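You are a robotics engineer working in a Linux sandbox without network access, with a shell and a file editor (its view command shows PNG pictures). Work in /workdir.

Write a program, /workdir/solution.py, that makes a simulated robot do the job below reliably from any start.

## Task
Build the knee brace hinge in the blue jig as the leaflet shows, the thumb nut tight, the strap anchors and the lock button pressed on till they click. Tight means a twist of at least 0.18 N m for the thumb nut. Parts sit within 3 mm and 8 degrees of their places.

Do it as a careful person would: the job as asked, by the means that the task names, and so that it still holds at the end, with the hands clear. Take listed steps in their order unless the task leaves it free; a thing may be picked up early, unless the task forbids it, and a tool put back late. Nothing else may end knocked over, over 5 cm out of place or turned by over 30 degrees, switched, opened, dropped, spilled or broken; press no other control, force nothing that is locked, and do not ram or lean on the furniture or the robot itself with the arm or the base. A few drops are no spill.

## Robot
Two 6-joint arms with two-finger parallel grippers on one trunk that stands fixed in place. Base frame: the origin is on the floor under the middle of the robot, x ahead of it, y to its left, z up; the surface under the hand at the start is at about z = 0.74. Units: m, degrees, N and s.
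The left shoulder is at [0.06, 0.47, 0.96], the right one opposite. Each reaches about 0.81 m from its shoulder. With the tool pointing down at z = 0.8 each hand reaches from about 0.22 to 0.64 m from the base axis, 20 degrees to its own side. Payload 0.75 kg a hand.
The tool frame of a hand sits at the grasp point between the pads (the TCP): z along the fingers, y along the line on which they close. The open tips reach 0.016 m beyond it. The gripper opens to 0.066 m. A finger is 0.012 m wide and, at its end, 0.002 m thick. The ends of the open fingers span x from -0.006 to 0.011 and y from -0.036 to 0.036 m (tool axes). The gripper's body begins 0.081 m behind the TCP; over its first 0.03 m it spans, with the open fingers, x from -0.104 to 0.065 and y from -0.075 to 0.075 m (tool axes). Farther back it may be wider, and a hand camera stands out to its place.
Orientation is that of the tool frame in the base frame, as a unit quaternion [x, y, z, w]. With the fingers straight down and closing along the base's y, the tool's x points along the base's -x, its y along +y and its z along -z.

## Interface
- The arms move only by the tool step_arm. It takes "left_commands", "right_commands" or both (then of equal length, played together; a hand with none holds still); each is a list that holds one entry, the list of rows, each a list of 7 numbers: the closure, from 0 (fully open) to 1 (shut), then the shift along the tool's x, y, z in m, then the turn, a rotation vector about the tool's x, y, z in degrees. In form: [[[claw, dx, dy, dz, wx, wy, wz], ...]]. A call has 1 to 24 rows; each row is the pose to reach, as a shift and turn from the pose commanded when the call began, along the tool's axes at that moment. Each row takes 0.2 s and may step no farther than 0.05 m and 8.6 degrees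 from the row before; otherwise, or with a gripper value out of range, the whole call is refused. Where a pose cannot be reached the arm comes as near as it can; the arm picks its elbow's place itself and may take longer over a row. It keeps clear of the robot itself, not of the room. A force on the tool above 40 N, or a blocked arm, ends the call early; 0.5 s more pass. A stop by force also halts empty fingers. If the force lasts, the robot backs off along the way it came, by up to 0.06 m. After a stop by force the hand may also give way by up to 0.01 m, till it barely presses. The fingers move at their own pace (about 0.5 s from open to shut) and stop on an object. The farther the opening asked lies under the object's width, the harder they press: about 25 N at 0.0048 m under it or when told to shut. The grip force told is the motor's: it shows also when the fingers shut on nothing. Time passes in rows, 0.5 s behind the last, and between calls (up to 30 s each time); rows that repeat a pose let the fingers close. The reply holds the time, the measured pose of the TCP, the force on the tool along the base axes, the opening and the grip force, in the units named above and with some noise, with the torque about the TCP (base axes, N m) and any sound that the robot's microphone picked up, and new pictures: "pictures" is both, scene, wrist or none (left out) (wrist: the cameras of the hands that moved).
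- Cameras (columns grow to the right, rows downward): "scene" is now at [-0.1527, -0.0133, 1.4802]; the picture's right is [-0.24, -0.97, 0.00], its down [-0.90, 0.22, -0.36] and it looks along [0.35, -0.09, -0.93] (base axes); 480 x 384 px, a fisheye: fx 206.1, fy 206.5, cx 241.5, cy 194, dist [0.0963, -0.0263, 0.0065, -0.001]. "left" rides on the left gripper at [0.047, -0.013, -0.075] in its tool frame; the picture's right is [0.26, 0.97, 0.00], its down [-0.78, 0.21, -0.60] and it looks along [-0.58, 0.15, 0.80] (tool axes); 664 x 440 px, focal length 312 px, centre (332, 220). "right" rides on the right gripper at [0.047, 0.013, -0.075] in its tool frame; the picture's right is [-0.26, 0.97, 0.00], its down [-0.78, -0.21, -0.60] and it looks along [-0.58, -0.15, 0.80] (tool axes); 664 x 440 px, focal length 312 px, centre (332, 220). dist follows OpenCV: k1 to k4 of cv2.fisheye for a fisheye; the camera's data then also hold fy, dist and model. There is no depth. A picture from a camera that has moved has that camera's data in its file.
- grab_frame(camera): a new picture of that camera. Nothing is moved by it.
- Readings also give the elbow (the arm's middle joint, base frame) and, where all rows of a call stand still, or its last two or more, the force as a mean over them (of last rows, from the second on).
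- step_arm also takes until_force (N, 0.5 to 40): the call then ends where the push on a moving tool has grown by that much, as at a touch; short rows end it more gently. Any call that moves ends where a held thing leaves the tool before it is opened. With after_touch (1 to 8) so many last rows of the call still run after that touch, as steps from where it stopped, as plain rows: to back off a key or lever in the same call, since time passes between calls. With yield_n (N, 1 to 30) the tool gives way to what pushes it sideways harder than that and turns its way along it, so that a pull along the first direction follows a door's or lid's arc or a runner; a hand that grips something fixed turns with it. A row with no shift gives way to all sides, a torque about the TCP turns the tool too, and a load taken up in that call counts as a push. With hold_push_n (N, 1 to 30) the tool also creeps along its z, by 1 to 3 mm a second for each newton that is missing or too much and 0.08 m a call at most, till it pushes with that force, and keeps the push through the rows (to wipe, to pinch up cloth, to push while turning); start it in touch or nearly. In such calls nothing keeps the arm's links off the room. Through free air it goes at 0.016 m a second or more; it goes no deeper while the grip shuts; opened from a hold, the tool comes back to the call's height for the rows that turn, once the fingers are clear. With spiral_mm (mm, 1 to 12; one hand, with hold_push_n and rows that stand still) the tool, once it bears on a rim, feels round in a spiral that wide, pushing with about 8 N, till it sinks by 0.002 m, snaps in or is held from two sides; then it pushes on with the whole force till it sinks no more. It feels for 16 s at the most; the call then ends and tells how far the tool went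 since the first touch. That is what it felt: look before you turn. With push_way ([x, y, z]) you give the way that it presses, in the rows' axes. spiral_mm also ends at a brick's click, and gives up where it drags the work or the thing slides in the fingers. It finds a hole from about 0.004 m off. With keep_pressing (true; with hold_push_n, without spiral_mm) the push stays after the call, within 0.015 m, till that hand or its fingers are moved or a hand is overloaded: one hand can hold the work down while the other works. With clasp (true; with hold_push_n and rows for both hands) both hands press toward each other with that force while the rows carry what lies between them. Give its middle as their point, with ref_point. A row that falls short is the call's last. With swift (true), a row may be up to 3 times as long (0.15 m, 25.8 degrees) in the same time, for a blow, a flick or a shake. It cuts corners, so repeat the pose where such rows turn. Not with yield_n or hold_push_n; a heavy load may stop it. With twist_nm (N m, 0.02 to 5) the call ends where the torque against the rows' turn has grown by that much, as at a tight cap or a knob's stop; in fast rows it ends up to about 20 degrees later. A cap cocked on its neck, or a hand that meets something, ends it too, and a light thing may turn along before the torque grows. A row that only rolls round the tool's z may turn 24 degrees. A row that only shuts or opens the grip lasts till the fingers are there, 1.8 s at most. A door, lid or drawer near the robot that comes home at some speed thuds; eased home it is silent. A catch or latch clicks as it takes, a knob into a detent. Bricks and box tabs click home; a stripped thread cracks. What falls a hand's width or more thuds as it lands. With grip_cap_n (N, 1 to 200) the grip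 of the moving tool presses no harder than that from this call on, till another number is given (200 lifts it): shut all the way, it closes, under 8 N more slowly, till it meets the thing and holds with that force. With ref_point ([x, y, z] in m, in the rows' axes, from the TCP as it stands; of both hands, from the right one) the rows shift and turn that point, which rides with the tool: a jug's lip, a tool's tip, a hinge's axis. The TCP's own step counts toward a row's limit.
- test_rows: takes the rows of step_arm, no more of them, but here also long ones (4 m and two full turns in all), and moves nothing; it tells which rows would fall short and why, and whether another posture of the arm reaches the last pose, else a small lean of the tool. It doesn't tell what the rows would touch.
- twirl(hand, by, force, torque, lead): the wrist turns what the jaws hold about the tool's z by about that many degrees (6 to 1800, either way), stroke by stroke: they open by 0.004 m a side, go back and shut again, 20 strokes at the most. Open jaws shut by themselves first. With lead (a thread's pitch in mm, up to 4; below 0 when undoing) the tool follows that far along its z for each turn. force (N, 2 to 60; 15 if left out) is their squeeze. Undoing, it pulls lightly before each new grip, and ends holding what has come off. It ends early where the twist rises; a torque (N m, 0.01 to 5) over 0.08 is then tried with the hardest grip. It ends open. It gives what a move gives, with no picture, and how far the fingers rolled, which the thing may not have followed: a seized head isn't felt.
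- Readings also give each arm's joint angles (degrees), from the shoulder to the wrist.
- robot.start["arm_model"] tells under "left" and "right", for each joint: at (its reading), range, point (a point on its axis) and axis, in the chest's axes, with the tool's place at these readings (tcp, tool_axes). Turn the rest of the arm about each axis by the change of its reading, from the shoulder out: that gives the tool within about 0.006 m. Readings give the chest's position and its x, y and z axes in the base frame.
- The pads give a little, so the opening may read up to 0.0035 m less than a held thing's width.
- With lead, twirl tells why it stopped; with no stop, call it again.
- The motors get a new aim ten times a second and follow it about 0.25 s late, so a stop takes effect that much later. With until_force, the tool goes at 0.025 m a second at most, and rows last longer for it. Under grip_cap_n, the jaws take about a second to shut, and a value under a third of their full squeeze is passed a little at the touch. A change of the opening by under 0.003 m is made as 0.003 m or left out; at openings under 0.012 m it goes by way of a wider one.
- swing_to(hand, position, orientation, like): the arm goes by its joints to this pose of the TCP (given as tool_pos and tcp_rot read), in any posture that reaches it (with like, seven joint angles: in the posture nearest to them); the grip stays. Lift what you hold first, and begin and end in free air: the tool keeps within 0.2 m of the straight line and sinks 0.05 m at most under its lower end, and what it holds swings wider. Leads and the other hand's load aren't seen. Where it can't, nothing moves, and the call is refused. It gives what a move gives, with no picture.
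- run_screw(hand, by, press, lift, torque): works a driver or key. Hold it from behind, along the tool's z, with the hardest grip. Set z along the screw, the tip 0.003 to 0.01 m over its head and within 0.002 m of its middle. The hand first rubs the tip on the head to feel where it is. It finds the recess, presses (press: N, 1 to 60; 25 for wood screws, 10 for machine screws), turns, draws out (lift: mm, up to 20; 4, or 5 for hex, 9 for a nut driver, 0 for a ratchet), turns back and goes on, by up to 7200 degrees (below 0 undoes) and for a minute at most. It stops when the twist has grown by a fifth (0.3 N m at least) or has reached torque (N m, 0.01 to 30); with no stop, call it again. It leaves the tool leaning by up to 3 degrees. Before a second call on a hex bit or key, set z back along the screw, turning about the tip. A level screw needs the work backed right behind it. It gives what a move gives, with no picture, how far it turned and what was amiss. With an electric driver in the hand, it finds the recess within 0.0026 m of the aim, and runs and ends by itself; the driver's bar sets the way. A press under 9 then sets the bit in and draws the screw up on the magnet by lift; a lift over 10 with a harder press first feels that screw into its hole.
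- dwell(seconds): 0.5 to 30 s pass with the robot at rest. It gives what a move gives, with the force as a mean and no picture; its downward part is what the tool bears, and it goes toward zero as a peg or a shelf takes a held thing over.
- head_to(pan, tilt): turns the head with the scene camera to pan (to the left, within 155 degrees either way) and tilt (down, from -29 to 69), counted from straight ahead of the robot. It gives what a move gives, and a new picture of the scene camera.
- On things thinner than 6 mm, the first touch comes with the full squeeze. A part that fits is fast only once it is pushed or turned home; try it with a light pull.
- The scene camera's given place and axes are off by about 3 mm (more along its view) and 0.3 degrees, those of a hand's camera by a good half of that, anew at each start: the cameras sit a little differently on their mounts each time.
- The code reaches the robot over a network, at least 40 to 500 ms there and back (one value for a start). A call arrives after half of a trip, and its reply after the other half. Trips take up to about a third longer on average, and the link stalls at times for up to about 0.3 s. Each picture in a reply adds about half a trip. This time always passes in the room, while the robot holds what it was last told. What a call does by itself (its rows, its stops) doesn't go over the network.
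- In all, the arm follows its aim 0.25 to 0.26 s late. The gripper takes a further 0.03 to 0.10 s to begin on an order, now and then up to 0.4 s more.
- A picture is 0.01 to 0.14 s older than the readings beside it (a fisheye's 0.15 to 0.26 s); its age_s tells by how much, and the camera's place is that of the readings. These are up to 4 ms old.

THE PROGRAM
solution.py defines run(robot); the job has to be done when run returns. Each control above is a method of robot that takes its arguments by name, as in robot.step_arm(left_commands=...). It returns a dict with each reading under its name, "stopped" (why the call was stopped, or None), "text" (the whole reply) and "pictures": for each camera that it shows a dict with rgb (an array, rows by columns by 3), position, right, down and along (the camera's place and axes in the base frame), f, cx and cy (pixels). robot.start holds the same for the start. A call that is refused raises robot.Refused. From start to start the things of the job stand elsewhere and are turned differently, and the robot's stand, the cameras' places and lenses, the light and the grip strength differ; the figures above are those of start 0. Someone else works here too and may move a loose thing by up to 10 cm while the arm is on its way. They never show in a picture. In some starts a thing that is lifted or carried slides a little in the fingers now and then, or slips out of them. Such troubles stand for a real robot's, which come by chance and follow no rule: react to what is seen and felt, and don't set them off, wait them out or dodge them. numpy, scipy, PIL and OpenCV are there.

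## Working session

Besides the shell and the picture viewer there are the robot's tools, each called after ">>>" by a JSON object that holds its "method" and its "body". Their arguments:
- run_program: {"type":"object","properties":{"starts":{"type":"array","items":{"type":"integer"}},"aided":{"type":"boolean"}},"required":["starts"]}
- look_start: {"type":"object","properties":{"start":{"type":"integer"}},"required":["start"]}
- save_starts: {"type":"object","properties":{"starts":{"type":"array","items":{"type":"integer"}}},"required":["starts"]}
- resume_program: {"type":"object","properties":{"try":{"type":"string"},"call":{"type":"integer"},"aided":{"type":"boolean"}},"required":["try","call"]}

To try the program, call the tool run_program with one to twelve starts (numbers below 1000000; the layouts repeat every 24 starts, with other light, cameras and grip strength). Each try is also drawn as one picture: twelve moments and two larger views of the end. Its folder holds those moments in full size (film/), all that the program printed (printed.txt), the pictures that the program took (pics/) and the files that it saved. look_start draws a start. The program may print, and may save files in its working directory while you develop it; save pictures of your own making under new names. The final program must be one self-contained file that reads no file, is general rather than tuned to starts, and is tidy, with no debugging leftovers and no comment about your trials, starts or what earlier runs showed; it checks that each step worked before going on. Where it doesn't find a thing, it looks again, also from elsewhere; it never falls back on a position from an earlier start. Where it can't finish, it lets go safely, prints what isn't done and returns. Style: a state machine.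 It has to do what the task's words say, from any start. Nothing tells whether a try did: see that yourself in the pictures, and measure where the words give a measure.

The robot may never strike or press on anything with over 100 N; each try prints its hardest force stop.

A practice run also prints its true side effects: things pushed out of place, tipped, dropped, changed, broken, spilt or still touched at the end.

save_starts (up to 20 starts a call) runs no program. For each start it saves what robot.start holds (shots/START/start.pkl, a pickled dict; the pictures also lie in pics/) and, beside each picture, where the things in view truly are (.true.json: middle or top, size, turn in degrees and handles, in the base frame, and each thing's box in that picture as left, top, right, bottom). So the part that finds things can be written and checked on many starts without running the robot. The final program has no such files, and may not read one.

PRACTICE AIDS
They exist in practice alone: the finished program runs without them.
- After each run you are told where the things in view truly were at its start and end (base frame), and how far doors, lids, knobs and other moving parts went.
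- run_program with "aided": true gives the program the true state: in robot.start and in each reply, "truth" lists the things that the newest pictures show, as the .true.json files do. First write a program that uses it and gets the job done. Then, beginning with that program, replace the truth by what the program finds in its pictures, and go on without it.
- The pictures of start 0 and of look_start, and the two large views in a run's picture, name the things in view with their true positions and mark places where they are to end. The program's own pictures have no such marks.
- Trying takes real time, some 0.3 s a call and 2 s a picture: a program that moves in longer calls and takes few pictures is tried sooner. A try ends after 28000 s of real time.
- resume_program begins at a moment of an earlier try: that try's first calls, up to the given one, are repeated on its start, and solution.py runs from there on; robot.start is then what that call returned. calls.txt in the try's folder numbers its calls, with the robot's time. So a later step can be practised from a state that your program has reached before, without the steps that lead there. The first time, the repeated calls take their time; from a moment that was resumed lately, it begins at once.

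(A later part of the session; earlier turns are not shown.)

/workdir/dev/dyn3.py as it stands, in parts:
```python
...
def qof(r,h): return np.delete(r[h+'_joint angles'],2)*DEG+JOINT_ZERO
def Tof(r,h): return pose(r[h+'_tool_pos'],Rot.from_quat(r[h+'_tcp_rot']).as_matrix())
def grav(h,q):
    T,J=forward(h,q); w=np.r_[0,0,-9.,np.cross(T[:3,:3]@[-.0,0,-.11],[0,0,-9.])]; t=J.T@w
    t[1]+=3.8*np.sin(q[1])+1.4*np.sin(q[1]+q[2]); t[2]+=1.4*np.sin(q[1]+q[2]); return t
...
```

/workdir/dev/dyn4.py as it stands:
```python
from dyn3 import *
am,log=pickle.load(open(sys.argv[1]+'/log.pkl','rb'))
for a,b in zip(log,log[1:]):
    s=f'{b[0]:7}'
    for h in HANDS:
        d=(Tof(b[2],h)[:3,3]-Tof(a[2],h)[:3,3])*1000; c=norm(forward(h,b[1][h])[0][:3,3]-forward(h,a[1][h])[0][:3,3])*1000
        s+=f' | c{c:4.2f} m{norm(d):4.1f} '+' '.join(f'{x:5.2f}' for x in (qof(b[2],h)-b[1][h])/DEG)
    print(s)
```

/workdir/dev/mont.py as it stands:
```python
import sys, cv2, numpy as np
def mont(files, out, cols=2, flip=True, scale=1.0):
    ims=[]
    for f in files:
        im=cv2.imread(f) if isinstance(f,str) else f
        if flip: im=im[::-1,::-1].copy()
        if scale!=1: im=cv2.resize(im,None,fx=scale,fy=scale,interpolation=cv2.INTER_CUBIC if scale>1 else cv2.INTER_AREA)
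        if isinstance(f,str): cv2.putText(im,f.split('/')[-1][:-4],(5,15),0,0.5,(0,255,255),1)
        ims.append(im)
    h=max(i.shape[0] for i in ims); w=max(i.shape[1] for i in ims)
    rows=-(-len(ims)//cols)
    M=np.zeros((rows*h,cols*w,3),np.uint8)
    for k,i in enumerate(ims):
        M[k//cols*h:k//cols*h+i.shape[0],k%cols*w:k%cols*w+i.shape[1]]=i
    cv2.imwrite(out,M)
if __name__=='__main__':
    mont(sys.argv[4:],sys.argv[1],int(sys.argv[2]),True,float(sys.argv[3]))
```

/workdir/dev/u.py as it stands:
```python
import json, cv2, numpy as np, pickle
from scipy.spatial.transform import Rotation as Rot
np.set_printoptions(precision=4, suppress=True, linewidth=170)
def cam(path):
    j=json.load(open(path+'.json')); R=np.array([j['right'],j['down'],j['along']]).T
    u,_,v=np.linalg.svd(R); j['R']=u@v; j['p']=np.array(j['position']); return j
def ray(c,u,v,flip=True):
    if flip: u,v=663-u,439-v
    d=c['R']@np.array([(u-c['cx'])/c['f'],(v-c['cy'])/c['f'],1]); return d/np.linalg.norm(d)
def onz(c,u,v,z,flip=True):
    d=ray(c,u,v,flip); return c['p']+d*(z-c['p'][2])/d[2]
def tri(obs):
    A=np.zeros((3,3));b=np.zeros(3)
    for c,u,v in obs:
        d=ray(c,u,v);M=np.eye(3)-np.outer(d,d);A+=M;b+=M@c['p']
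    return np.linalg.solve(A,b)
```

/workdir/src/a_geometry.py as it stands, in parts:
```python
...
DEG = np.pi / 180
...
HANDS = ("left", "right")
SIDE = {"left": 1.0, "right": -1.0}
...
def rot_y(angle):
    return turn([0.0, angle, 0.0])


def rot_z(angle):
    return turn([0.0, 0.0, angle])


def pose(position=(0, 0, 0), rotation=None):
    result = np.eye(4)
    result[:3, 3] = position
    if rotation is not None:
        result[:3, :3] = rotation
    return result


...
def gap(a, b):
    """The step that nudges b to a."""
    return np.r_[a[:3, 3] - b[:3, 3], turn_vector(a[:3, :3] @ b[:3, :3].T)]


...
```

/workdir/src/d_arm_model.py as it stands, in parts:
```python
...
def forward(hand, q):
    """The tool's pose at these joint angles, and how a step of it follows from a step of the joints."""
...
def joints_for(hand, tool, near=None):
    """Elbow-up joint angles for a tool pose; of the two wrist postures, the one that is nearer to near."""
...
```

```bash
cd /workdir; cat > /tmp/exp.py <<'E'
import pickle
DOWN=np.diag([-1.,1,-1])
def tilted(az,t): return rot_z(az)@rot_y(-t)@DOWN
def run(robot):
    log=[]; C={}; Q={}
    def swing(h,q,tag):
        Q[h]=q; T=forward(h,Q[h])[0]; C[h]=T
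        r=robot.swing_to(hand=h,position=list(T[:3,3]),orientation=list(Rotation.from_matrix(T[:3,:3]).as_quat()))
        if len(Q)==2: log.append((tag,dict(Q),r))
        return r
    for h in HANDS: swing(h,joints_for(h,pose([.66,.18*SIDE[h],.86],tilted(-.55*SIDE[h],.62))),'swing')
    def go(path,tag,**kw):
        for h in HANDS:
            rows=[]
            for p in path:
                T=forward(h,Q[h]+p[h])[0]; d=gap(T,C[h]); R=C[h][:3,:3].T
                rows.append([0.,*map(float,R@d[:3]),*map(float,R@d[3:]/DEG)])
            kw[h+'_commands']=[rows]; Q[h]=Q[h]+p[h]; C[h]=T
        r=robot.step_arm(**kw); log.append((tag,dict(Q),r))
        if r['stopped']: print(tag,r['stopped'])
        return r
    I=np.eye(6)*DEG; both=lambda a,b=None:{'left':a,'right':a if b is None else b}
    for k in range(6): r=go([both(I[0]*0)]*2,'zero')
    print(r['text'])
    for k in range(14): r=swing('right',Q['right']+I[4]*.06,'sw4')
    print(r['text'])
    for k in range(10): r=swing('right',Q['right']+I[5]*.15,'sw5')
    for k in range(4):
        go([both(-I[1]*3*u+I[4]*3*u) for u in (.3,.6,1)],'up'); go([both(I[1]*3*u-I[4]*3*u) for u in (.3,.6,1)],'down')
    for k in range(4):
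        go([both(-I[1]*3*u+I[4]*3*u) for u in (.3,.6,1)],'up'); go([both(I[1]*3*u-I[4]*3*u) for u in (.3,.6,.8,.9,.95,.98,1,1)],'downs')
    for k in range(8): go([both(I[4]*.5,I[3]*.7)],'big43')
    for k in range(8): go([both(I[4]*-.5*u,I[3]*-.7*u) for u in (.25,.5,.75,1)],'slow43')
    print(robot.test_rows(left_commands=[[[0,.001,0,0,0,0,0]]]))
    pickle.dump((robot.start['arm_model'],log),open('log.pkl','wb'))
E
cat src/a_geometry.py src/d_arm_model.py /tmp/exp.py > solution.py; sed -i 's/^    print(s)$/    print(s, round(b[2]["t"]-a[2]["t"],1))/' dev/dyn4.py
```

```text
(no output)
```

>>> {"method": "run_program", "body": {"starts": [0]}}

```text
start 0: the program ran to its end; ended at 72 s after 65 calls; force stops 0; side effects: none; picture: runs/011_start0/film.png
truly, at the start (base frame, m): round knee pad middle [0.657, 0.335, 0.745], turned -87.0 degrees; hinge hub middle [0.684, 0.426, 0.763], turned -90.0 degrees; long thigh bar middle [0.455, 0.146, 0.764], turned -93.0 degrees; nylon washer middle [0.388, -0.019, 0.759], turned -93.0 degrees; short calf bar middle [0.4, 0.157, 0.76], turned -93.0 degrees; nylon washer middle [0.442, -0.082, 0.759], turned -93.0 degrees; angle plate middle [0.41, -0.201, 0.762], turned -93.0 degrees; green stop pin middle [0.385, -0.08, 0.765], turned -93.0 degrees; red stop pin middle [0.383, -0.122, 0.765], turned -93.0 degrees; padded cuff middle [0.406, 0.33, 0.753], turned -112.0 degrees; padded cuff middle [0.417, 0.427, 0.753], turned -110.0 degrees; padded cuff middle [0.462, -0.322, 0.753], turned -86.0 degrees; padded cuff middle [0.509, -0.473, 0.753], turned -72.0 degrees; thumb nut middle [0.656, -0.278, 0.752], turned -113.0 degrees; lock button middle [0.771, -0.35, 0.747], turned -117.0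 degrees; strap anchor middle [0.57, 0.363, 0.747], turned -79.0 degrees
truly, at the end (base frame, m): round knee pad middle [0.657, 0.335, 0.745], turned -87.0 degrees; hinge hub middle [0.684, 0.426, 0.763], turned -90.0 degrees; long thigh bar middle [0.455, 0.146, 0.764], turned -93.0 degrees; nylon washer middle [0.388, -0.019, 0.759], turned -93.0 degrees; short calf bar middle [0.4, 0.157, 0.76], turned -93.0 degrees; nylon washer middle [0.442, -0.082, 0.759], turned -93.0 degrees; angle plate middle [0.41, -0.201, 0.762], turned -93.0 degrees; green stop pin middle [0.385, -0.08, 0.765], turned -93.0 degrees; red stop pin middle [0.383, -0.122, 0.765], turned -93.0 degrees; padded cuff middle [0.406, 0.33, 0.753], turned -112.0 degrees; padded cuff middle [0.417, 0.427, 0.753], turned -110.0 degrees; padded cuff middle [0.462, -0.322, 0.753], turned -86.0 degrees; padded cuff middle [0.509, -0.473, 0.753], turned -72.0 degrees; thumb nut middle [0.656, -0.278, 0.752], turned -113.0 degrees; lock button middle [0.771, -0.35, 0.747], turned -117.0 degrees; strap anchor middle [0.57, 0.363, 0.747], turned -79.0 degrees
t: 9.7
left_tool_pos: [0.6555, 0.183, 0.8457]
left_tcp_rot: [0.259, 0.921, -0.08, 0.279]
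left_force: [-1.9, 0.8, 0.5]
left_mean force: [-2.77, 0.84, 0.5]
left_ft_torque: [-0.01, 0.05, -0.02]
left_opening: 0.0661
left_gripper_force: 0.1
left_joint angles: [24.5, 49.5, 0.0, 59.4, 6.6, 37.7, -10.9]
left_elbow: [0.3029, 0.3591, 1.109]
right_tool_pos: [0.6552, -0.1832, 0.8459]
right_tcp_rot: [-0.259, 0.922, 0.079, 0.277]
right_force: [-3.8, -1.0, 0.5]
right_mean force: [-3.0, -1.21, 0.49]
right_ft_torque: [-0.01, 0.04, -0.04]
right_opening: 0.0661
right_gripper_force: 0.0
right_joint angles: [24.5, 49.6, 0.0, 59.2, 6.4, 38.1, -10.7]
right_elbow: [0.3029, -0.359, 1.1091]
left joints allow a turn about the tool's z of: [160.0, -180.0]
right joints allow a turn about the tool's z of: [180.0, -160.0]
chest position: [0.0, 0.0001, 0.9601]
chest axes: [[1.0, 0.0, 0.0], [0.0, 1.0, 0.0], [0.0, 0.0, 1.0]]
head pan, tilt: [-13.9, 68.8]
t: 21.2
left_tool_pos: [0.656, 0.1825, 0.8455]
left_tcp_rot: [0.259, 0.921, -0.081, 0.28]
left_force: [-1.8, 1.1, 0.2]
left_ft_torque: [-0.01, 0.04, 0.07]
left_opening: 0.0661
left_gripper_force: 0.0
left_joint angles: [24.5, 49.7, 0.0, 59.3, 6.5, 37.6, -11.0]
left_elbow: [0.3029, 0.3591, 1.109]
right_tool_pos: [0.6543, -0.184, 0.8435]
right_tcp_rot: [-0.26, 0.922, 0.077, 0.275]
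right_force: [-1.2, -1.1, -0.3]
right_ft_torque: [-0.03, -0.01, 0.04]
right_opening: 0.0661
right_gripper_force: 0.0
right_joint angles: [24.6, 49.7, 0.0, 59.4, 6.0, 38.1, -10.7]
right_elbow: [0.3029, -0.359, 1.1091]
chest position: [0.0, 0.0001, 0.9601]
chest axes: [[1.0, 0.0, 0.0], [0.0, 1.0, 0.0], [0.0, 0.0, 1.0]]
head pan, tilt: [-13.9, 68.8]
{'stopped': None, 'text': 'every row is in reach', 'every row is in reach': '', 'pictures': {}}
```

```bash
cd /workdir; python3 dev/dyn4.py runs/011_start0
```

```text
zero    | c0.00 m 0.1 -0.09  0.84  0.73 -0.03  0.36  0.02 | c0.00 m 0.9 -0.09  0.84  0.53 -0.23  0.76  0.22 1.1
zero    | c0.00 m 0.2 -0.09  0.84  0.73 -0.03  0.36  0.02 | c0.00 m 0.2 -0.09  0.84  0.43 -0.23  0.76  0.22 1.0
zero    | c0.00 m 0.1 -0.09  0.84  0.63 -0.03  0.36  0.02 | c0.00 m 0.2 -0.09  0.84  0.43 -0.23  0.76  0.22 1.0
zero    | c0.00 m 0.1 -0.09  0.84  0.63 -0.03  0.36  0.02 | c0.00 m 0.2 -0.09  0.94  0.43 -0.23  0.76  0.22 1.0
zero    | c0.00 m 0.1 -0.09  0.84  0.63 -0.03  0.36  0.02 | c0.00 m 0.1 -0.09  0.94  0.33 -0.23  0.76  0.22 1.0
zero    | c0.00 m 0.5 -0.09  0.84  0.53 -0.03  0.36  0.02 | c0.00 m 0.3 -0.09  0.94  0.33 -0.23  0.76  0.22 1.0
sw4     | c0.00 m 0.1 -0.09  0.94  0.53 -0.03  0.36  0.02 | c0.21 m 0.2 -0.09  0.94  0.33 -0.23  0.70  0.22 0.9
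sw4     | c0.00 m 0.1 -0.09  0.94  0.53 -0.03  0.36  0.02 | c0.21 m 0.9 -0.09  0.94  0.33 -0.23  0.44  0.12 0.8
sw4     | c0.00 m 0.1 -0.09  0.94  0.53 -0.03  0.36  0.02 | c0.21 m 0.1 -0.09  0.94  0.33 -0.13  0.38  0.12 0.8
sw4     | c0.00 m 0.1 -0.09  0.94  0.53 -0.03  0.36  0.02 | c0.21 m 0.1 -0.09  0.94  0.33 -0.13  0.32  0.12 0.8
sw4     | c0.00 m 0.1 -0.09  0.94  0.53 -0.03  0.36  0.02 | c0.21 m 0.1 -0.09  0.94  0.33 -0.13  0.26  0.12 0.8
sw4     | c0.00 m 0.1 -0.09  0.94  0.43 -0.03  0.36 -0.08 | c0.21 m 0.2 -0.09  0.94  0.33 -0.03  0.20  0.12 0.8
sw4     | c0.00 m 0.0 -0.09  0.94  0.43 -0.03  0.36 -0.08 | c0.21 m 0.2 -0.09  0.94  0.33 -0.03  0.14  0.12 0.9
sw4     | c0.00 m 0.1 -0.09  0.94  0.43 -0.03  0.36 -0.08 | c0.21 m 0.6 -0.09  0.94  0.33 -0.03  0.08  0.12 0.8
sw4     | c0.00 m 0.1 -0.09  0.94  0.43 -0.03  0.36 -0.08 | c0.21 m 0.1 -0.09  1.04  0.33 -0.03  0.02  0.12 0.8
sw4     | c0.00 m 0.0 -0.09  0.94  0.43 -0.03  0.36 -0.08 | c0.21 m 0.1 -0.09  1.04  0.33 -0.03 -0.04  0.12 0.8
sw4     | c0.00 m 0.0 -0.09  0.94  0.43 -0.13  0.36 -0.08 | c0.21 m 0.7  0.01  1.04  0.43 -0.03 -0.30  0.12 0.8
sw4     | c0.00 m 0.1 -0.09  1.04  0.43 -0.13  0.26 -0.08 | c0.21 m 0.1  0.01  1.04  0.53 -0.03 -0.36  0.12 0.8
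sw4     | c0.00 m 0.1 -0.09  1.04  0.43 -0.13  0.26 -0.08 | c0.21 m 1.8  0.01  1.04  0.53 -0.53 -0.02  0.22 0.9
sw4     | c0.00 m 0.0 -0.09  1.04  0.43 -0.13  0.26 -0.08 | c0.21 m 0.2  0.01  1.04  0.53 -0.63 -0.08  0.22 0.8
sw5     | c0.00 m 0.0 -0.09  1.04  0.43 -0.13  0.26 -0.08 | c0.00 m 0.1  0.01  1.04  0.53 -0.63 -0.08  0.07 0.8
sw5     | c0.00 m 0.1 -0.09  1.04  0.33 -0.13  0.26 -0.08 | c0.00 m 0.0  0.01  1.04  0.53 -0.63 -0.08  0.02 0.8
sw5     | c0.00 m 0.2  0.01  1.04  0.33 -0.13  0.26 -0.08 | c0.00 m 2.5  0.01  1.04  0.53  0.37  0.32 -0.33 0.8
sw5     | c0.00 m 0.1  0.01  1.04  0.33 -0.13  0.26 -0.08 | c0.00 m 0.8  0.01  1.04  0.53 -0.03  0.22 -0.48 0.8
sw5     | c0.00 m 0.0  0.01  1.04  0.33 -0.13  0.26 -0.08 | c0.00 m 0.4  0.01  1.04  0.53  0.17  0.22 -0.53 0.8
sw5     | c0.00 m 0.0  0.01  1.04  0.33 -0.13  0.26 -0.08 | c0.00 m 0.0  0.01  1.04  0.53  0.17  0.22 -0.68 0.9
sw5     | c0.00 m 0.1  0.01  1.04  0.33 -0.13  0.26 -0.08 | c0.00 m 0.0  0.01  1.04  0.53  0.17  0.22 -0.83 0.8
sw5     | c0.00 m 0.1  0.01  1.04  0.33 -0.13  0.26 -0.08 | c0.00 m 0.0  0.01  1.04  0.43  0.17  0.22 -0.98 0.8
sw5     | c0.00 m 0.1  0.01  1.04  0.33 -0.13  0.26 -0.08 | c0.00 m 0.2  0.01  1.04  0.43  0.17  0.22 -0.33 0.8
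sw5     | c0.00 m 0.0  0.01  1.04  0.33 -0.13  0.26 -0.08 | c0.00 m 0.0  0.01  1.04  0.43  0.17  0.22 -0.48 0.8
up      | c29.11 m14.2  0.01  2.54  0.33 -0.03 -0.14 -0.08 | c29.11 m15.2  0.01  2.34  0.43 -0.03 -0.08 -0.18 1.2
down    | c29.11 m12.6  0.01  0.94  0.33  0.27  0.66 -0.38 | c29.11 m11.9  0.01  0.74  0.43  0.27  0.32 -0.18 1.3
up      | c29.11 m14.1  0.01  2.34  0.33 -0.43  0.16  0.22 | c29.11 m13.3  0.01  2.24  0.53 -0.03 -0.28 -0.18 1.2
down    | c29.11 m 9.3  0.01  0.24  0.73 -0.03  0.16 -0.08 | c29.11 m12.2  0.01  0.54  0.83  0.37 -0.08 -0.38 1.3
up      | c29.11 m10.1  0.01  2.04  0.73 -0.23 -0.24 -0.08 | c29.11 m 8.8  0.01  2.54  0.83  0.07  0.02 -0.18 1.2
down    | c29.11 m15.4  0.01  0.84  0.53 -0.13  0.66 -0.08 | c29.11 m 8.4  0.01  0.44  0.83 -0.03  0.12 -0.08 1.2
up      | c29.11 m 9.7  0.01  3.04 -0.07 -0.33  0.56 -0.08 | c29.11 m 9.2  0.01  2.44  0.83 -0.33  0.12  0.02 1.2
down    | c29.11 m10.2  0.01  1.14 -0.07 -0.03  0.76 -0.08 | c29.11 m10.7  0.01  0.84  0.33 -0.03  0.72  0.12 1.3
up      | c29.11 m12.6  0.01  2.74 -0.07 -0.33  0.16 -0.08 | c29.11 m15.6  0.01  2.14  0.33 -0.13  0.02  0.12 1.2
downs   | c29.11 m10.4  0.01  0.94  0.03 -0.03  0.36 -0.08 | c29.11 m13.7  0.01  0.74  0.33  0.07  0.42  0.02 2.2
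up      | c29.11 m13.0  0.01  2.04  0.83 -0.33 -0.34  0.02 | c29.11 m12.9  0.01  2.14  0.63 -0.23 -0.08  0.12 1.2
downs   | c29.11 m15.1  0.01  0.74  0.83 -0.03  0.26  0.02 | c29.11 m12.8  0.01  0.54  0.63  0.07  0.32  0.02 2.2
up      | c29.11 m14.5  0.01  2.14  0.83 -0.43 -0.24  0.22 | c29.11 m10.9  0.01  2.34  0.63 -0.23 -0.18  0.02 1.2
downs   | c29.11 m13.6  0.01  0.74  0.63  0.07  0.26 -0.18 | c29.11 m11.5  0.01  0.64  0.53  0.07  0.22  0.02 2.2
up      | c29.11 m12.8  0.01  2.44  0.43 -0.33 -0.04  0.12 | c29.11 m 9.8  0.01  2.54  0.53 -0.33  0.22  0.12 1.3
downs   | c29.11 m11.8  0.01  0.74  0.43 -0.03  0.46 -0.08 | c29.11 m 9.7  0.01  0.74  0.53  0.07  0.52  0.02 2.2
big43   | c1.75 m 1.2  0.01  0.74  0.43 -0.33  0.16 -0.18 | c1.51 m 1.9  0.01  0.84  0.53  0.07  0.42 -0.18 0.8
big43   | c1.75 m 1.6  0.01  0.74  0.63 -0.03 -0.34 -0.08 | c1.51 m 0.3  0.01  0.84  0.43 -0.53  0.42 -0.08 0.8
big43   | c1.75 m 3.2  0.01  0.74  0.63 -0.23  0.06 -0.18 | c1.51 m 2.3  0.01  0.84  0.43 -0.13  0.32 -0.08 0.8
big43   | c1.75 m 2.3  0.01  0.74  0.83  0.17 -0.34 -0.28 | c1.51 m 1.1  0.01  0.84  0.43 -0.43  0.32  0.12 0.9
big43   | c1.75 m 2.1  0.01  0.74  0.93 -0.13 -0.44 -0.28 | c1.51 m 1.8  0.01  0.84  0.43 -0.23  0.32 -0.08 0.9
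big43   | c1.75 m 2.8  0.01  0.84  0.73  0.27  0.26 -0.28 | c1.51 m 1.3  0.01  0.94  0.43 -0.43  0.12  0.12 1.0
big43   | c1.75 m 0.7  0.01  0.84  0.73 -0.03 -0.24 -0.28 | c1.51 m 2.9  0.01  0.94  0.43 -0.03  0.42 -0.08 0.8
big43   | c1.75 m 2.9  0.01  0.84  0.63 -0.03  0.16 -0.38 | c1.51 m 1.4  0.01  0.94  0.33 -0.03  0.52 -0.08 1.0
slow43  | c1.75 m 1.6  0.01  0.84  0.63 -0.33  0.26 -0.08 | c1.51 m 1.6  0.01  1.04  0.03 -0.13  0.82 -0.18 1.4
slow43  | c1.75 m 1.5  0.01  0.84  0.63 -0.33  0.26 -0.08 | c1.51 m 1.2  0.01  1.14  0.03  0.07  0.62 -0.18 1.6
slow43  | c1.75 m 1.5  0.01  0.84  0.63 -0.13  0.46 -0.08 | c1.51 m 1.0  0.01  1.14 -0.07  0.37  0.62 -0.18 1.4
slow43  | c1.75 m 2.1  0.01  0.94  0.63  0.07  0.36 -0.08 | c1.51 m 1.8  0.01  1.14  0.13  0.37  0.22 -0.18 1.4
slow43  | c1.75 m 1.9  0.01  0.94  0.53 -0.03  0.36 -0.08 | c1.51 m 3.3  0.01  1.14  0.13 -0.23  0.52 -0.18 1.4
slow43  | c1.75 m 1.0  0.01  0.94  0.53  0.17  0.56 -0.08 | c1.51 m 0.4  0.01  1.14  0.13  0.37  0.42 -0.18 1.4
slow43  | c1.75 m 3.2  0.01  0.94  0.53 -0.13  0.16 -0.08 | c1.51 m 1.7  0.01  1.14  0.03  0.27  0.82 -0.18 1.5
slow43  | c1.75 m 2.0  0.01  0.94  0.53  0.07  0.16 -0.08 | c1.51 m 2.9  0.01  1.14  0.13 -0.23  0.12 -0.18 1.4
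```

```bash
cd /workdir; cat > /tmp/exp.py <<'E'
import pickle
DOWN=np.diag([-1.,1,-1])
def tilted(az,t): return rot_z(az)@rot_y(-t)@DOWN
def run(robot):
    log=[]; C={}; Q={}
    def swing(h,q,tag):
        Q[h]=q; T=forward(h,Q[h])[0]; C[h]=T
        r=robot.swing_to(hand=h,position=list(T[:3,3]),orientation=list(Rotation.from_matrix(T[:3,:3]).as_quat()))
        if len(Q)==2: log.append((tag,dict(Q),r))
        return r
    swing('left',joints_for('left',pose([.66,.18,.88],tilted(-.55,.62))),'swing')
    swing('right',joints_for('right',pose([.45,-.3,.9],tilted(.4,0))),'swing')
    def go(path,tag,**kw):
        for h in HANDS:
            rows=[]
            for p in path:
                T=forward(h,Q[h]+p)[0]; d=gap(T,C[h]); R=C[h][:3,:3].T
                rows.append([0.,*map(float,R@d[:3]),*map(float,R@d[3:]/DEG)])
            kw[h+'_commands']=[rows]; Q[h]=Q[h]+p; C[h]=T
        r=robot.step_arm(**kw); log.append((tag,dict(Q),r))
        if r['stopped']: print(tag,r['stopped'])
        return r
    a=np.array([1.5,-3.5,3.5,2,2,2])*DEG
    for tag,us in [('a',(.33,.66,1)),('b',(.25,.5,.7,.82,.9,.95,.98,1)),('c',(.33,.66,1,1,1,1,1,1)),('d',(.33,.66,.9,.97,.99,.995,.998,.999,.9995,.9998,.9999,1))]:
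        for k in range(9):
            for s in (1,-1): go([s*a*u for u in us],tag+'+-'[s<0])
    pickle.dump((robot.start['arm_model'],log),open('log.pkl','wb'))
E
cat src/a_geometry.py src/d_arm_model.py /tmp/exp.py > solution.py
cat > dev/dyn5.py <<'E'
from dyn3 import *
np.set_printoptions(precision=2)
logs=[pickle.load(open(a+'/log.pkl','rb'))[1] for a in sys.argv[1:]]
for h in HANDS:
  for tag in 'abcd':
    E=[];X=[];M=[]
    for log in logs:
      for s in '+-':
        L=[l for l in log if l[0]==tag+s]; e=np.array([joints_for(h,Tof(l[2],h),l[1][h])-l[1][h] for l in L]); M.append(e.mean(0)/DEG); e-=e.mean(0); E+=list(e); X+=list(e@forward(h,L[0][1][h])[1].T)
    E=np.array(E);X=np.array(X); print(h,tag,'q sd',E.std(0)/DEG,'x sd',X[:,:3].std(0)*1000,X[:,3:].std(0)/DEG,'mean',M[0],M[1])
    if tag=='a': print(np.corrcoef(E.T)); print(np.corrcoef(X.T))
E
```

```text
(no output)
```

>>> {"method": "run_program", "body": {"starts": [0,1]}}

```text
start 0: the program ran to its end; ended at 162 s after 74 calls; force stops 0; side effects: none; picture: runs/012_start0/film.png
truly, at the start (base frame, m): round knee pad middle [0.657, 0.335, 0.745], turned -87.0 degrees; hinge hub middle [0.684, 0.426, 0.763], turned -90.0 degrees; long thigh bar middle [0.455, 0.146, 0.764], turned -93.0 degrees; nylon washer middle [0.388, -0.019, 0.759], turned -93.0 degrees; short calf bar middle [0.4, 0.157, 0.76], turned -93.0 degrees; nylon washer middle [0.442, -0.082, 0.759], turned -93.0 degrees; angle plate middle [0.41, -0.201, 0.762], turned -93.0 degrees; green stop pin middle [0.385, -0.08, 0.765], turned -93.0 degrees; red stop pin middle [0.383, -0.122, 0.765], turned -93.0 degrees; padded cuff middle [0.406, 0.33, 0.753], turned -112.0 degrees; padded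 cuff middle [0.417, 0.427, 0.753], turned -110.0 degrees; padded cuff middle [0.462, -0.322, 0.753], turned -86.0 degrees; padded cuff middle [0.509, -0.473, 0.753], turned -72.0 degrees; thumb nut middle [0.656, -0.278, 0.752], turned -113.0 degrees; lock button middle [0.771, -0.35, 0.747], turned -117.0 degrees; strap anchor middle [0.57, 0.363, 0.747], turned -79.0 degrees
truly, at the end (base frame, m): round knee pad middle [0.657, 0.335, 0.745], turned -87.0 degrees; hinge hub middle [0.684, 0.426, 0.763], turned -90.0 degrees; long thigh bar middle [0.455, 0.146, 0.764], turned -93.0 degrees; nylon washer middle [0.388, -0.019, 0.759], turned -93.0 degrees; short calf bar middle [0.4, 0.157, 0.76], turned -93.0 degrees; nylon washer middle [0.442, -0.082, 0.759], turned -93.0 degrees; angle plate middle [0.41, -0.201, 0.762], turned -93.0 degrees; green stop pin middle [0.385, -0.08, 0.765], turned -93.0 degrees; red stop pin middle [0.383, -0.122, 0.765], turned -93.0 degrees; padded cuff middle [0.406, 0.33, 0.753], turned -112.0 degrees; padded cuff middle [0.417, 0.427, 0.753], turned -110.0 degrees; padded cuff middle [0.462, -0.322, 0.753], turned -86.0 degrees; padded cuff middle [0.509, -0.473, 0.753], turned -72.0 degrees; thumb nut middle [0.656, -0.278, 0.752], turned -113.0 degrees; lock button middle [0.771, -0.35, 0.747], turned -117.0 degrees; strap anchor middle [0.57, 0.363, 0.747], turned -79.0 degrees

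start 1: the program ran to its end; ended at 158 s after 74 calls; force stops 0; side effects: none; picture: runs/012_start1/film.png
truly, at the start (base frame, m): round knee pad middle [0.74, 0.311, 0.745], turned -93.0 degrees; hinge hub middle [0.752, 0.439, 0.763], turned -98.0 degrees; nylon washer middle [0.436, -0.013, 0.759], turned -91.0 degrees; long thigh bar middle [0.439, 0.156, 0.764], turned -91.0 degrees; nylon washer middle [0.379, -0.012, 0.759], turned -91.0 degrees; short calf bar middle [0.384, 0.165, 0.76], turned -91.0 degrees; nylon washer middle [0.435, -0.073, 0.759], turned -91.0 degrees; angle plate middle [0.408, -0.193, 0.762], turned -91.0 degrees; green stop pin middle [0.378, -0.073, 0.765], turned -91.0 degrees; red stop pin middle [0.377, -0.115, 0.765], turned -91.0 degrees; padded cuff middle [0.441, 0.34, 0.753], turned -92.0 degrees; padded cuff middle [0.46, 0.477, 0.753], turned -93.0 degrees; padded cuff middle [0.431, -0.287, 0.753], turned -93.0 degrees; padded cuff middle [0.448, -0.414, 0.753], turned -83.0 degrees; thumb nut middle [0.658, -0.316, 0.752], turned -128.0 degrees; strap anchor middle [0.582, 0.363, 0.747], turned -102.0 degrees
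truly, at the end (base frame, m): round knee pad middle [0.74, 0.311, 0.745], turned -93.0 degrees; hinge hub middle [0.752, 0.439, 0.763], turned -98.0 degrees; nylon washer middle [0.436, -0.013, 0.759], turned -91.0 degrees; long thigh bar middle [0.439, 0.156, 0.764], turned -91.0 degrees; nylon washer middle [0.379, -0.012, 0.759], turned -91.0 degrees; short calf bar middle [0.384, 0.165, 0.76], turned -91.0 degrees; nylon washer middle [0.435, -0.073, 0.759], turned -91.0 degrees; angle plate middle [0.408, -0.193, 0.762], turned -91.0 degrees; green stop pin middle [0.378, -0.073, 0.765], turned -91.0 degrees; red stop pin middle [0.377, -0.115, 0.765], turned -91.0 degrees; padded cuff middle [0.441, 0.34, 0.753], turned -92.0 degrees; padded cuff middle [0.46, 0.477, 0.753], turned -93.0 degrees; padded cuff middle [0.431, -0.287, 0.753], turned -93.0 degrees; padded cuff middle [0.448, -0.414, 0.753], turned -83.0 degrees; thumb nut middle [0.658, -0.316, 0.752], turned -128.0 degrees; lock button middle [0.674, -0.442, 0.747], turned -70.0 degrees
```

```bash
cd /workdir; python3 dev/dyn5.py runs/012_start0 runs/012_start1
```

```text
left a q sd [0.09 0.23 0.44 0.17 0.27 0.26] x sd [0.97 0.82 0.67] [0.08 0.09 0.14] mean [-0.12  2.29  0.22 -0.36 -0.06 -0.23] [0.21 0.52 1.22 0.09 0.18 0.33]
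[[ 1.   -0.12  0.12 -0.71 -0.13  0.72]
 [-0.12  1.   -0.95  0.07  0.71 -0.11]
 [ 0.12 -0.95  1.   -0.05 -0.86  0.07]
 [-0.71  0.07 -0.05  1.    0.05 -0.88]
 [-0.13  0.71 -0.86  0.05  1.   -0.07]
 [ 0.72 -0.11  0.07 -0.88 -0.07  1.  ]]
[[ 1.   -0.13  0.08 -0.21 -0.25 -0.16]
 [-0.13  1.   -0.04  0.1   0.06  0.06]
 [ 0.08 -0.04  1.   -0.21  0.09  0.12]
 [-0.21  0.1  -0.21  1.    0.24 -0.27]
 [-0.25  0.06  0.09  0.24  1.    0.01]
 [-0.16  0.06  0.12 -0.27  0.01  1.  ]]
left b q sd [0.06 0.15 0.26 0.14 0.22 0.23] x sd [0.69 0.6  0.87] [0.13 0.18 0.13] mean [-0.14  2.26  0.34 -0.36  0.12  0.01] [0.31 0.54 1.15 0.05 0.11 0.31]
left c q sd [0.11 0.18 0.35 0.21 0.25 0.29] x sd [0.74 0.98 0.67] [0.11 0.14 0.14] mean [-0.03  2.16  0.53 -0.22 -0.19 -0.19] [ 0.33  0.35  1.53 -0.2   0.02  0.61]
left d q sd [0.06 0.1  0.21 0.2  0.21 0.26] x sd [0.44 0.55 0.51] [0.11 0.13 0.13] mean [ 0.02  2.1   0.67 -0.28 -0.16  0.05] [ 0.4   0.52  1.18 -0.18  0.17  0.59]
right a q sd [0.1  0.13 0.2  0.11 0.18 0.13] x sd [0.68 0.69 0.64] [0.09 0.11 0.09] mean [-0.31  1.61 -0.13 -0.22  0.08 -0.4 ] [0.24 0.37 0.91 0.11 0.2  0.38]
[[ 1.    0.3  -0.06 -0.29 -0.07  0.8 ]
 [ 0.3   1.   -0.77 -0.27  0.43  0.23]
 [-0.06 -0.77  1.    0.28 -0.81 -0.09]
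 [-0.29 -0.27  0.28  1.    0.   -0.29]
 [-0.07  0.43 -0.81  0.    1.   -0.1 ]
 [ 0.8   0.23 -0.09 -0.29 -0.1   1.  ]]
[[ 1.   -0.18  0.28 -0.41 -0.27  0.08]
 [-0.18  1.   -0.3  -0.13  0.22 -0.04]
 [ 0.28 -0.3   1.    0.04 -0.09 -0.09]
 [-0.41 -0.13  0.04  1.    0.16 -0.5 ]
 [-0.27  0.22 -0.09  0.16  1.   -0.02]
 [ 0.08 -0.04 -0.09 -0.5  -0.02  1.  ]]
right b q sd [0.09 0.11 0.17 0.14 0.21 0.16] x sd [0.54 0.49 0.39] [0.13 0.15 0.13] mean [-0.2   1.6  -0.   -0.25 -0.   -0.25] [0.25 0.46 0.73 0.06 0.26 0.25]
right c q sd [0.09 0.13 0.19 0.13 0.21 0.14] x sd [0.55 0.57 0.73] [0.13 0.12 0.08] mean [-0.21  1.7  -0.24 -0.2   0.19 -0.32] [0.19 0.42 0.83 0.15 0.16 0.26]
right d q sd [0.09 0.11 0.16 0.12 0.13 0.12] x sd [0.58 0.43 0.37] [0.1  0.11 0.09] mean [-0.16  1.59 -0.06 -0.22  0.12 -0.2 ] [0.17 0.49 0.63 0.25 0.27 0.19]
```

```bash
cd /workdir
cat > dev/dyn6.py <<'E'
from dyn3 import *
np.set_printoptions(precision=2)
for run in ('012_start0','012_start1'):
  log=pickle.load(open(f'runs/{run}/log.pkl','rb'))[1][1:]
  for h in HANDS:
    e=np.array([joints_for(h,Tof(l[2],h),l[1][h])-l[1][h] for l in log]); e[0::2]-=e[0::2].mean(0); e[1::2]-=e[1::2].mean(0)
    X=(e@forward(h,log[0][1][h])[1].T)*([1000]*3+[1/DEG]*3)
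    print(run,h,'sd',X.std(0),'ac1',(X[1:]*X[:-1]).mean(0)/X.var(0),'ac2',(X[2:]*X[:-2]).mean(0)/X.var(0),'ac8',(X[8:]*X[:-8]).mean(0)/X.var(0))
    if h=='left': print(X[:,:3].reshape(12,6,3).mean(1).T)
# joint fit of all data
rows=[]
for run in ('009_start0','009_start1','009_start2','012_start0','012_start1'):
    log=pickle.load(open(f'runs/{run}/log.pkl','rb'))[1]
    for h in HANDS:
        for a,b in list(zip(log,log[1:]))[:(60 if run<'010' else 12)]:
            dq=qof(b[2],h)-qof(a[2],h)
            if b[0] in('dwell','tiny','small') or abs(qof(b[2],h)[4])<.3: continue
            rows.append((np.sign(b[1][h]-a[1][h])*(np.abs(dq)>.3*DEG),(qof(b[2],h)-b[1][h])/DEG,grav(h,qof(b[2],h)),h))
d,y,g=[np.array([r[k] for r in rows]) for k in range(3)]
for j in range(6):
    m=d[:,j]!=0; A=np.c_[np.ones(m.sum()),g[m,j],-d[m,j],-d[m,j]*np.abs(g[m,j])]
    x=np.linalg.solve(A.T@A+np.diag([1e-1,1e-2,1e-1,1e-2]),A.T@y[m,j]); print(j,m.sum(),x.round(3).tolist(),np.std(y[m,j]-A@x).round(2),g[:,j].min().round(1),g[:,j].max().round(1))
E
python3 dev/dyn6.py; python3 dev/mont.py /tmp/m1.png 2 1 runs/006_start0/pics/003_right.png runs/006_start0/pics/006_right.png runs/006_start0/pics/008_right.png runs/006_start0/pics/011_right.png runs/006_start0/pics/013_right.png runs/006_start0/pics/015_right.png
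```

```text
012_start0 left sd [1.07 1.03 0.77 0.12 0.17 0.16] ac1 [ 0.39  0.2   0.06 -0.26 -0.03 -0.35] ac2 [0.2  0.35 0.09 0.21 0.12 0.06] ac8 [ 0.3   0.   -0.13  0.22 -0.11  0.03]
[[ 1.23  0.11  0.81  0.61  0.31 -0.04 -0.16 -0.21 -0.86 -0.56 -0.53 -0.7 ]
 [ 0.84  0.77 -0.15  0.21  0.61 -0.06 -0.72  0.56  0.07 -0.63 -0.51 -1.  ]
 [ 0.29  0.42 -0.2  -0.63  0.35  0.22 -0.52  0.28  0.03 -0.04 -0.29  0.08]]
012_start0 right sd [0.76 0.6  0.62 0.13 0.14 0.11] ac1 [-0.14  0.19  0.27 -0.04  0.18 -0.11] ac2 [ 0.35  0.03 -0.03 -0.01 -0.18 -0.2 ] ac8 [ 0.01 -0.15 -0.27  0.38  0.14  0.01]
012_start1 left sd [0.75 0.78 0.72 0.12 0.16 0.15] ac1 [ 0.39  0.1  -0.12  0.04 -0.17 -0.24] ac2 [ 0.37  0.14  0.27 -0.02  0.28 -0.05] ac8 [ 0.19  0.18 -0.01 -0.01 -0.18  0.15]
[[ 0.94  0.94  0.29  0.15 -0.2   0.16 -0.17 -0.48 -0.74 -0.02 -0.57 -0.31]
 [ 0.52  0.48 -0.23  0.5   0.29 -0.11  0.17 -0.22 -0.45 -0.15 -0.42 -0.41]
 [-0.18  0.5   0.29 -0.15  0.27  0.17 -0.02 -0.47 -0.62  0.27  0.06 -0.11]]
012_start1 right sd [0.67 0.61 0.55 0.12 0.12 0.1 ] ac1 [ 0.04  0.11  0.19  0.1  -0.27 -0.05] ac2 [ 0.29  0.14  0.12 -0.15  0.09 -0.05] ac8 [ 0.24  0.04  0.15 -0.01 -0.06 -0.14]
0 176 [-0.009, 0.0, 0.236, 0.0] 0.12 0.0 0.0
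1 178 [0.069, 0.157, 0.207, 0.068] 0.16 5.5 10.0
2 180 [0.247, 0.041, 0.968, -0.133] 0.3 3.2 4.4
3 181 [-0.02, 1.258, 0.178, -0.814] 0.24 -0.2 0.3
4 181 [0.073, 0.356, 0.02, 0.459] 0.23 -0.1 0.4
5 177 [-0.04, -0.0, 0.349, 0.0] 0.26 -0.0 0.0
```

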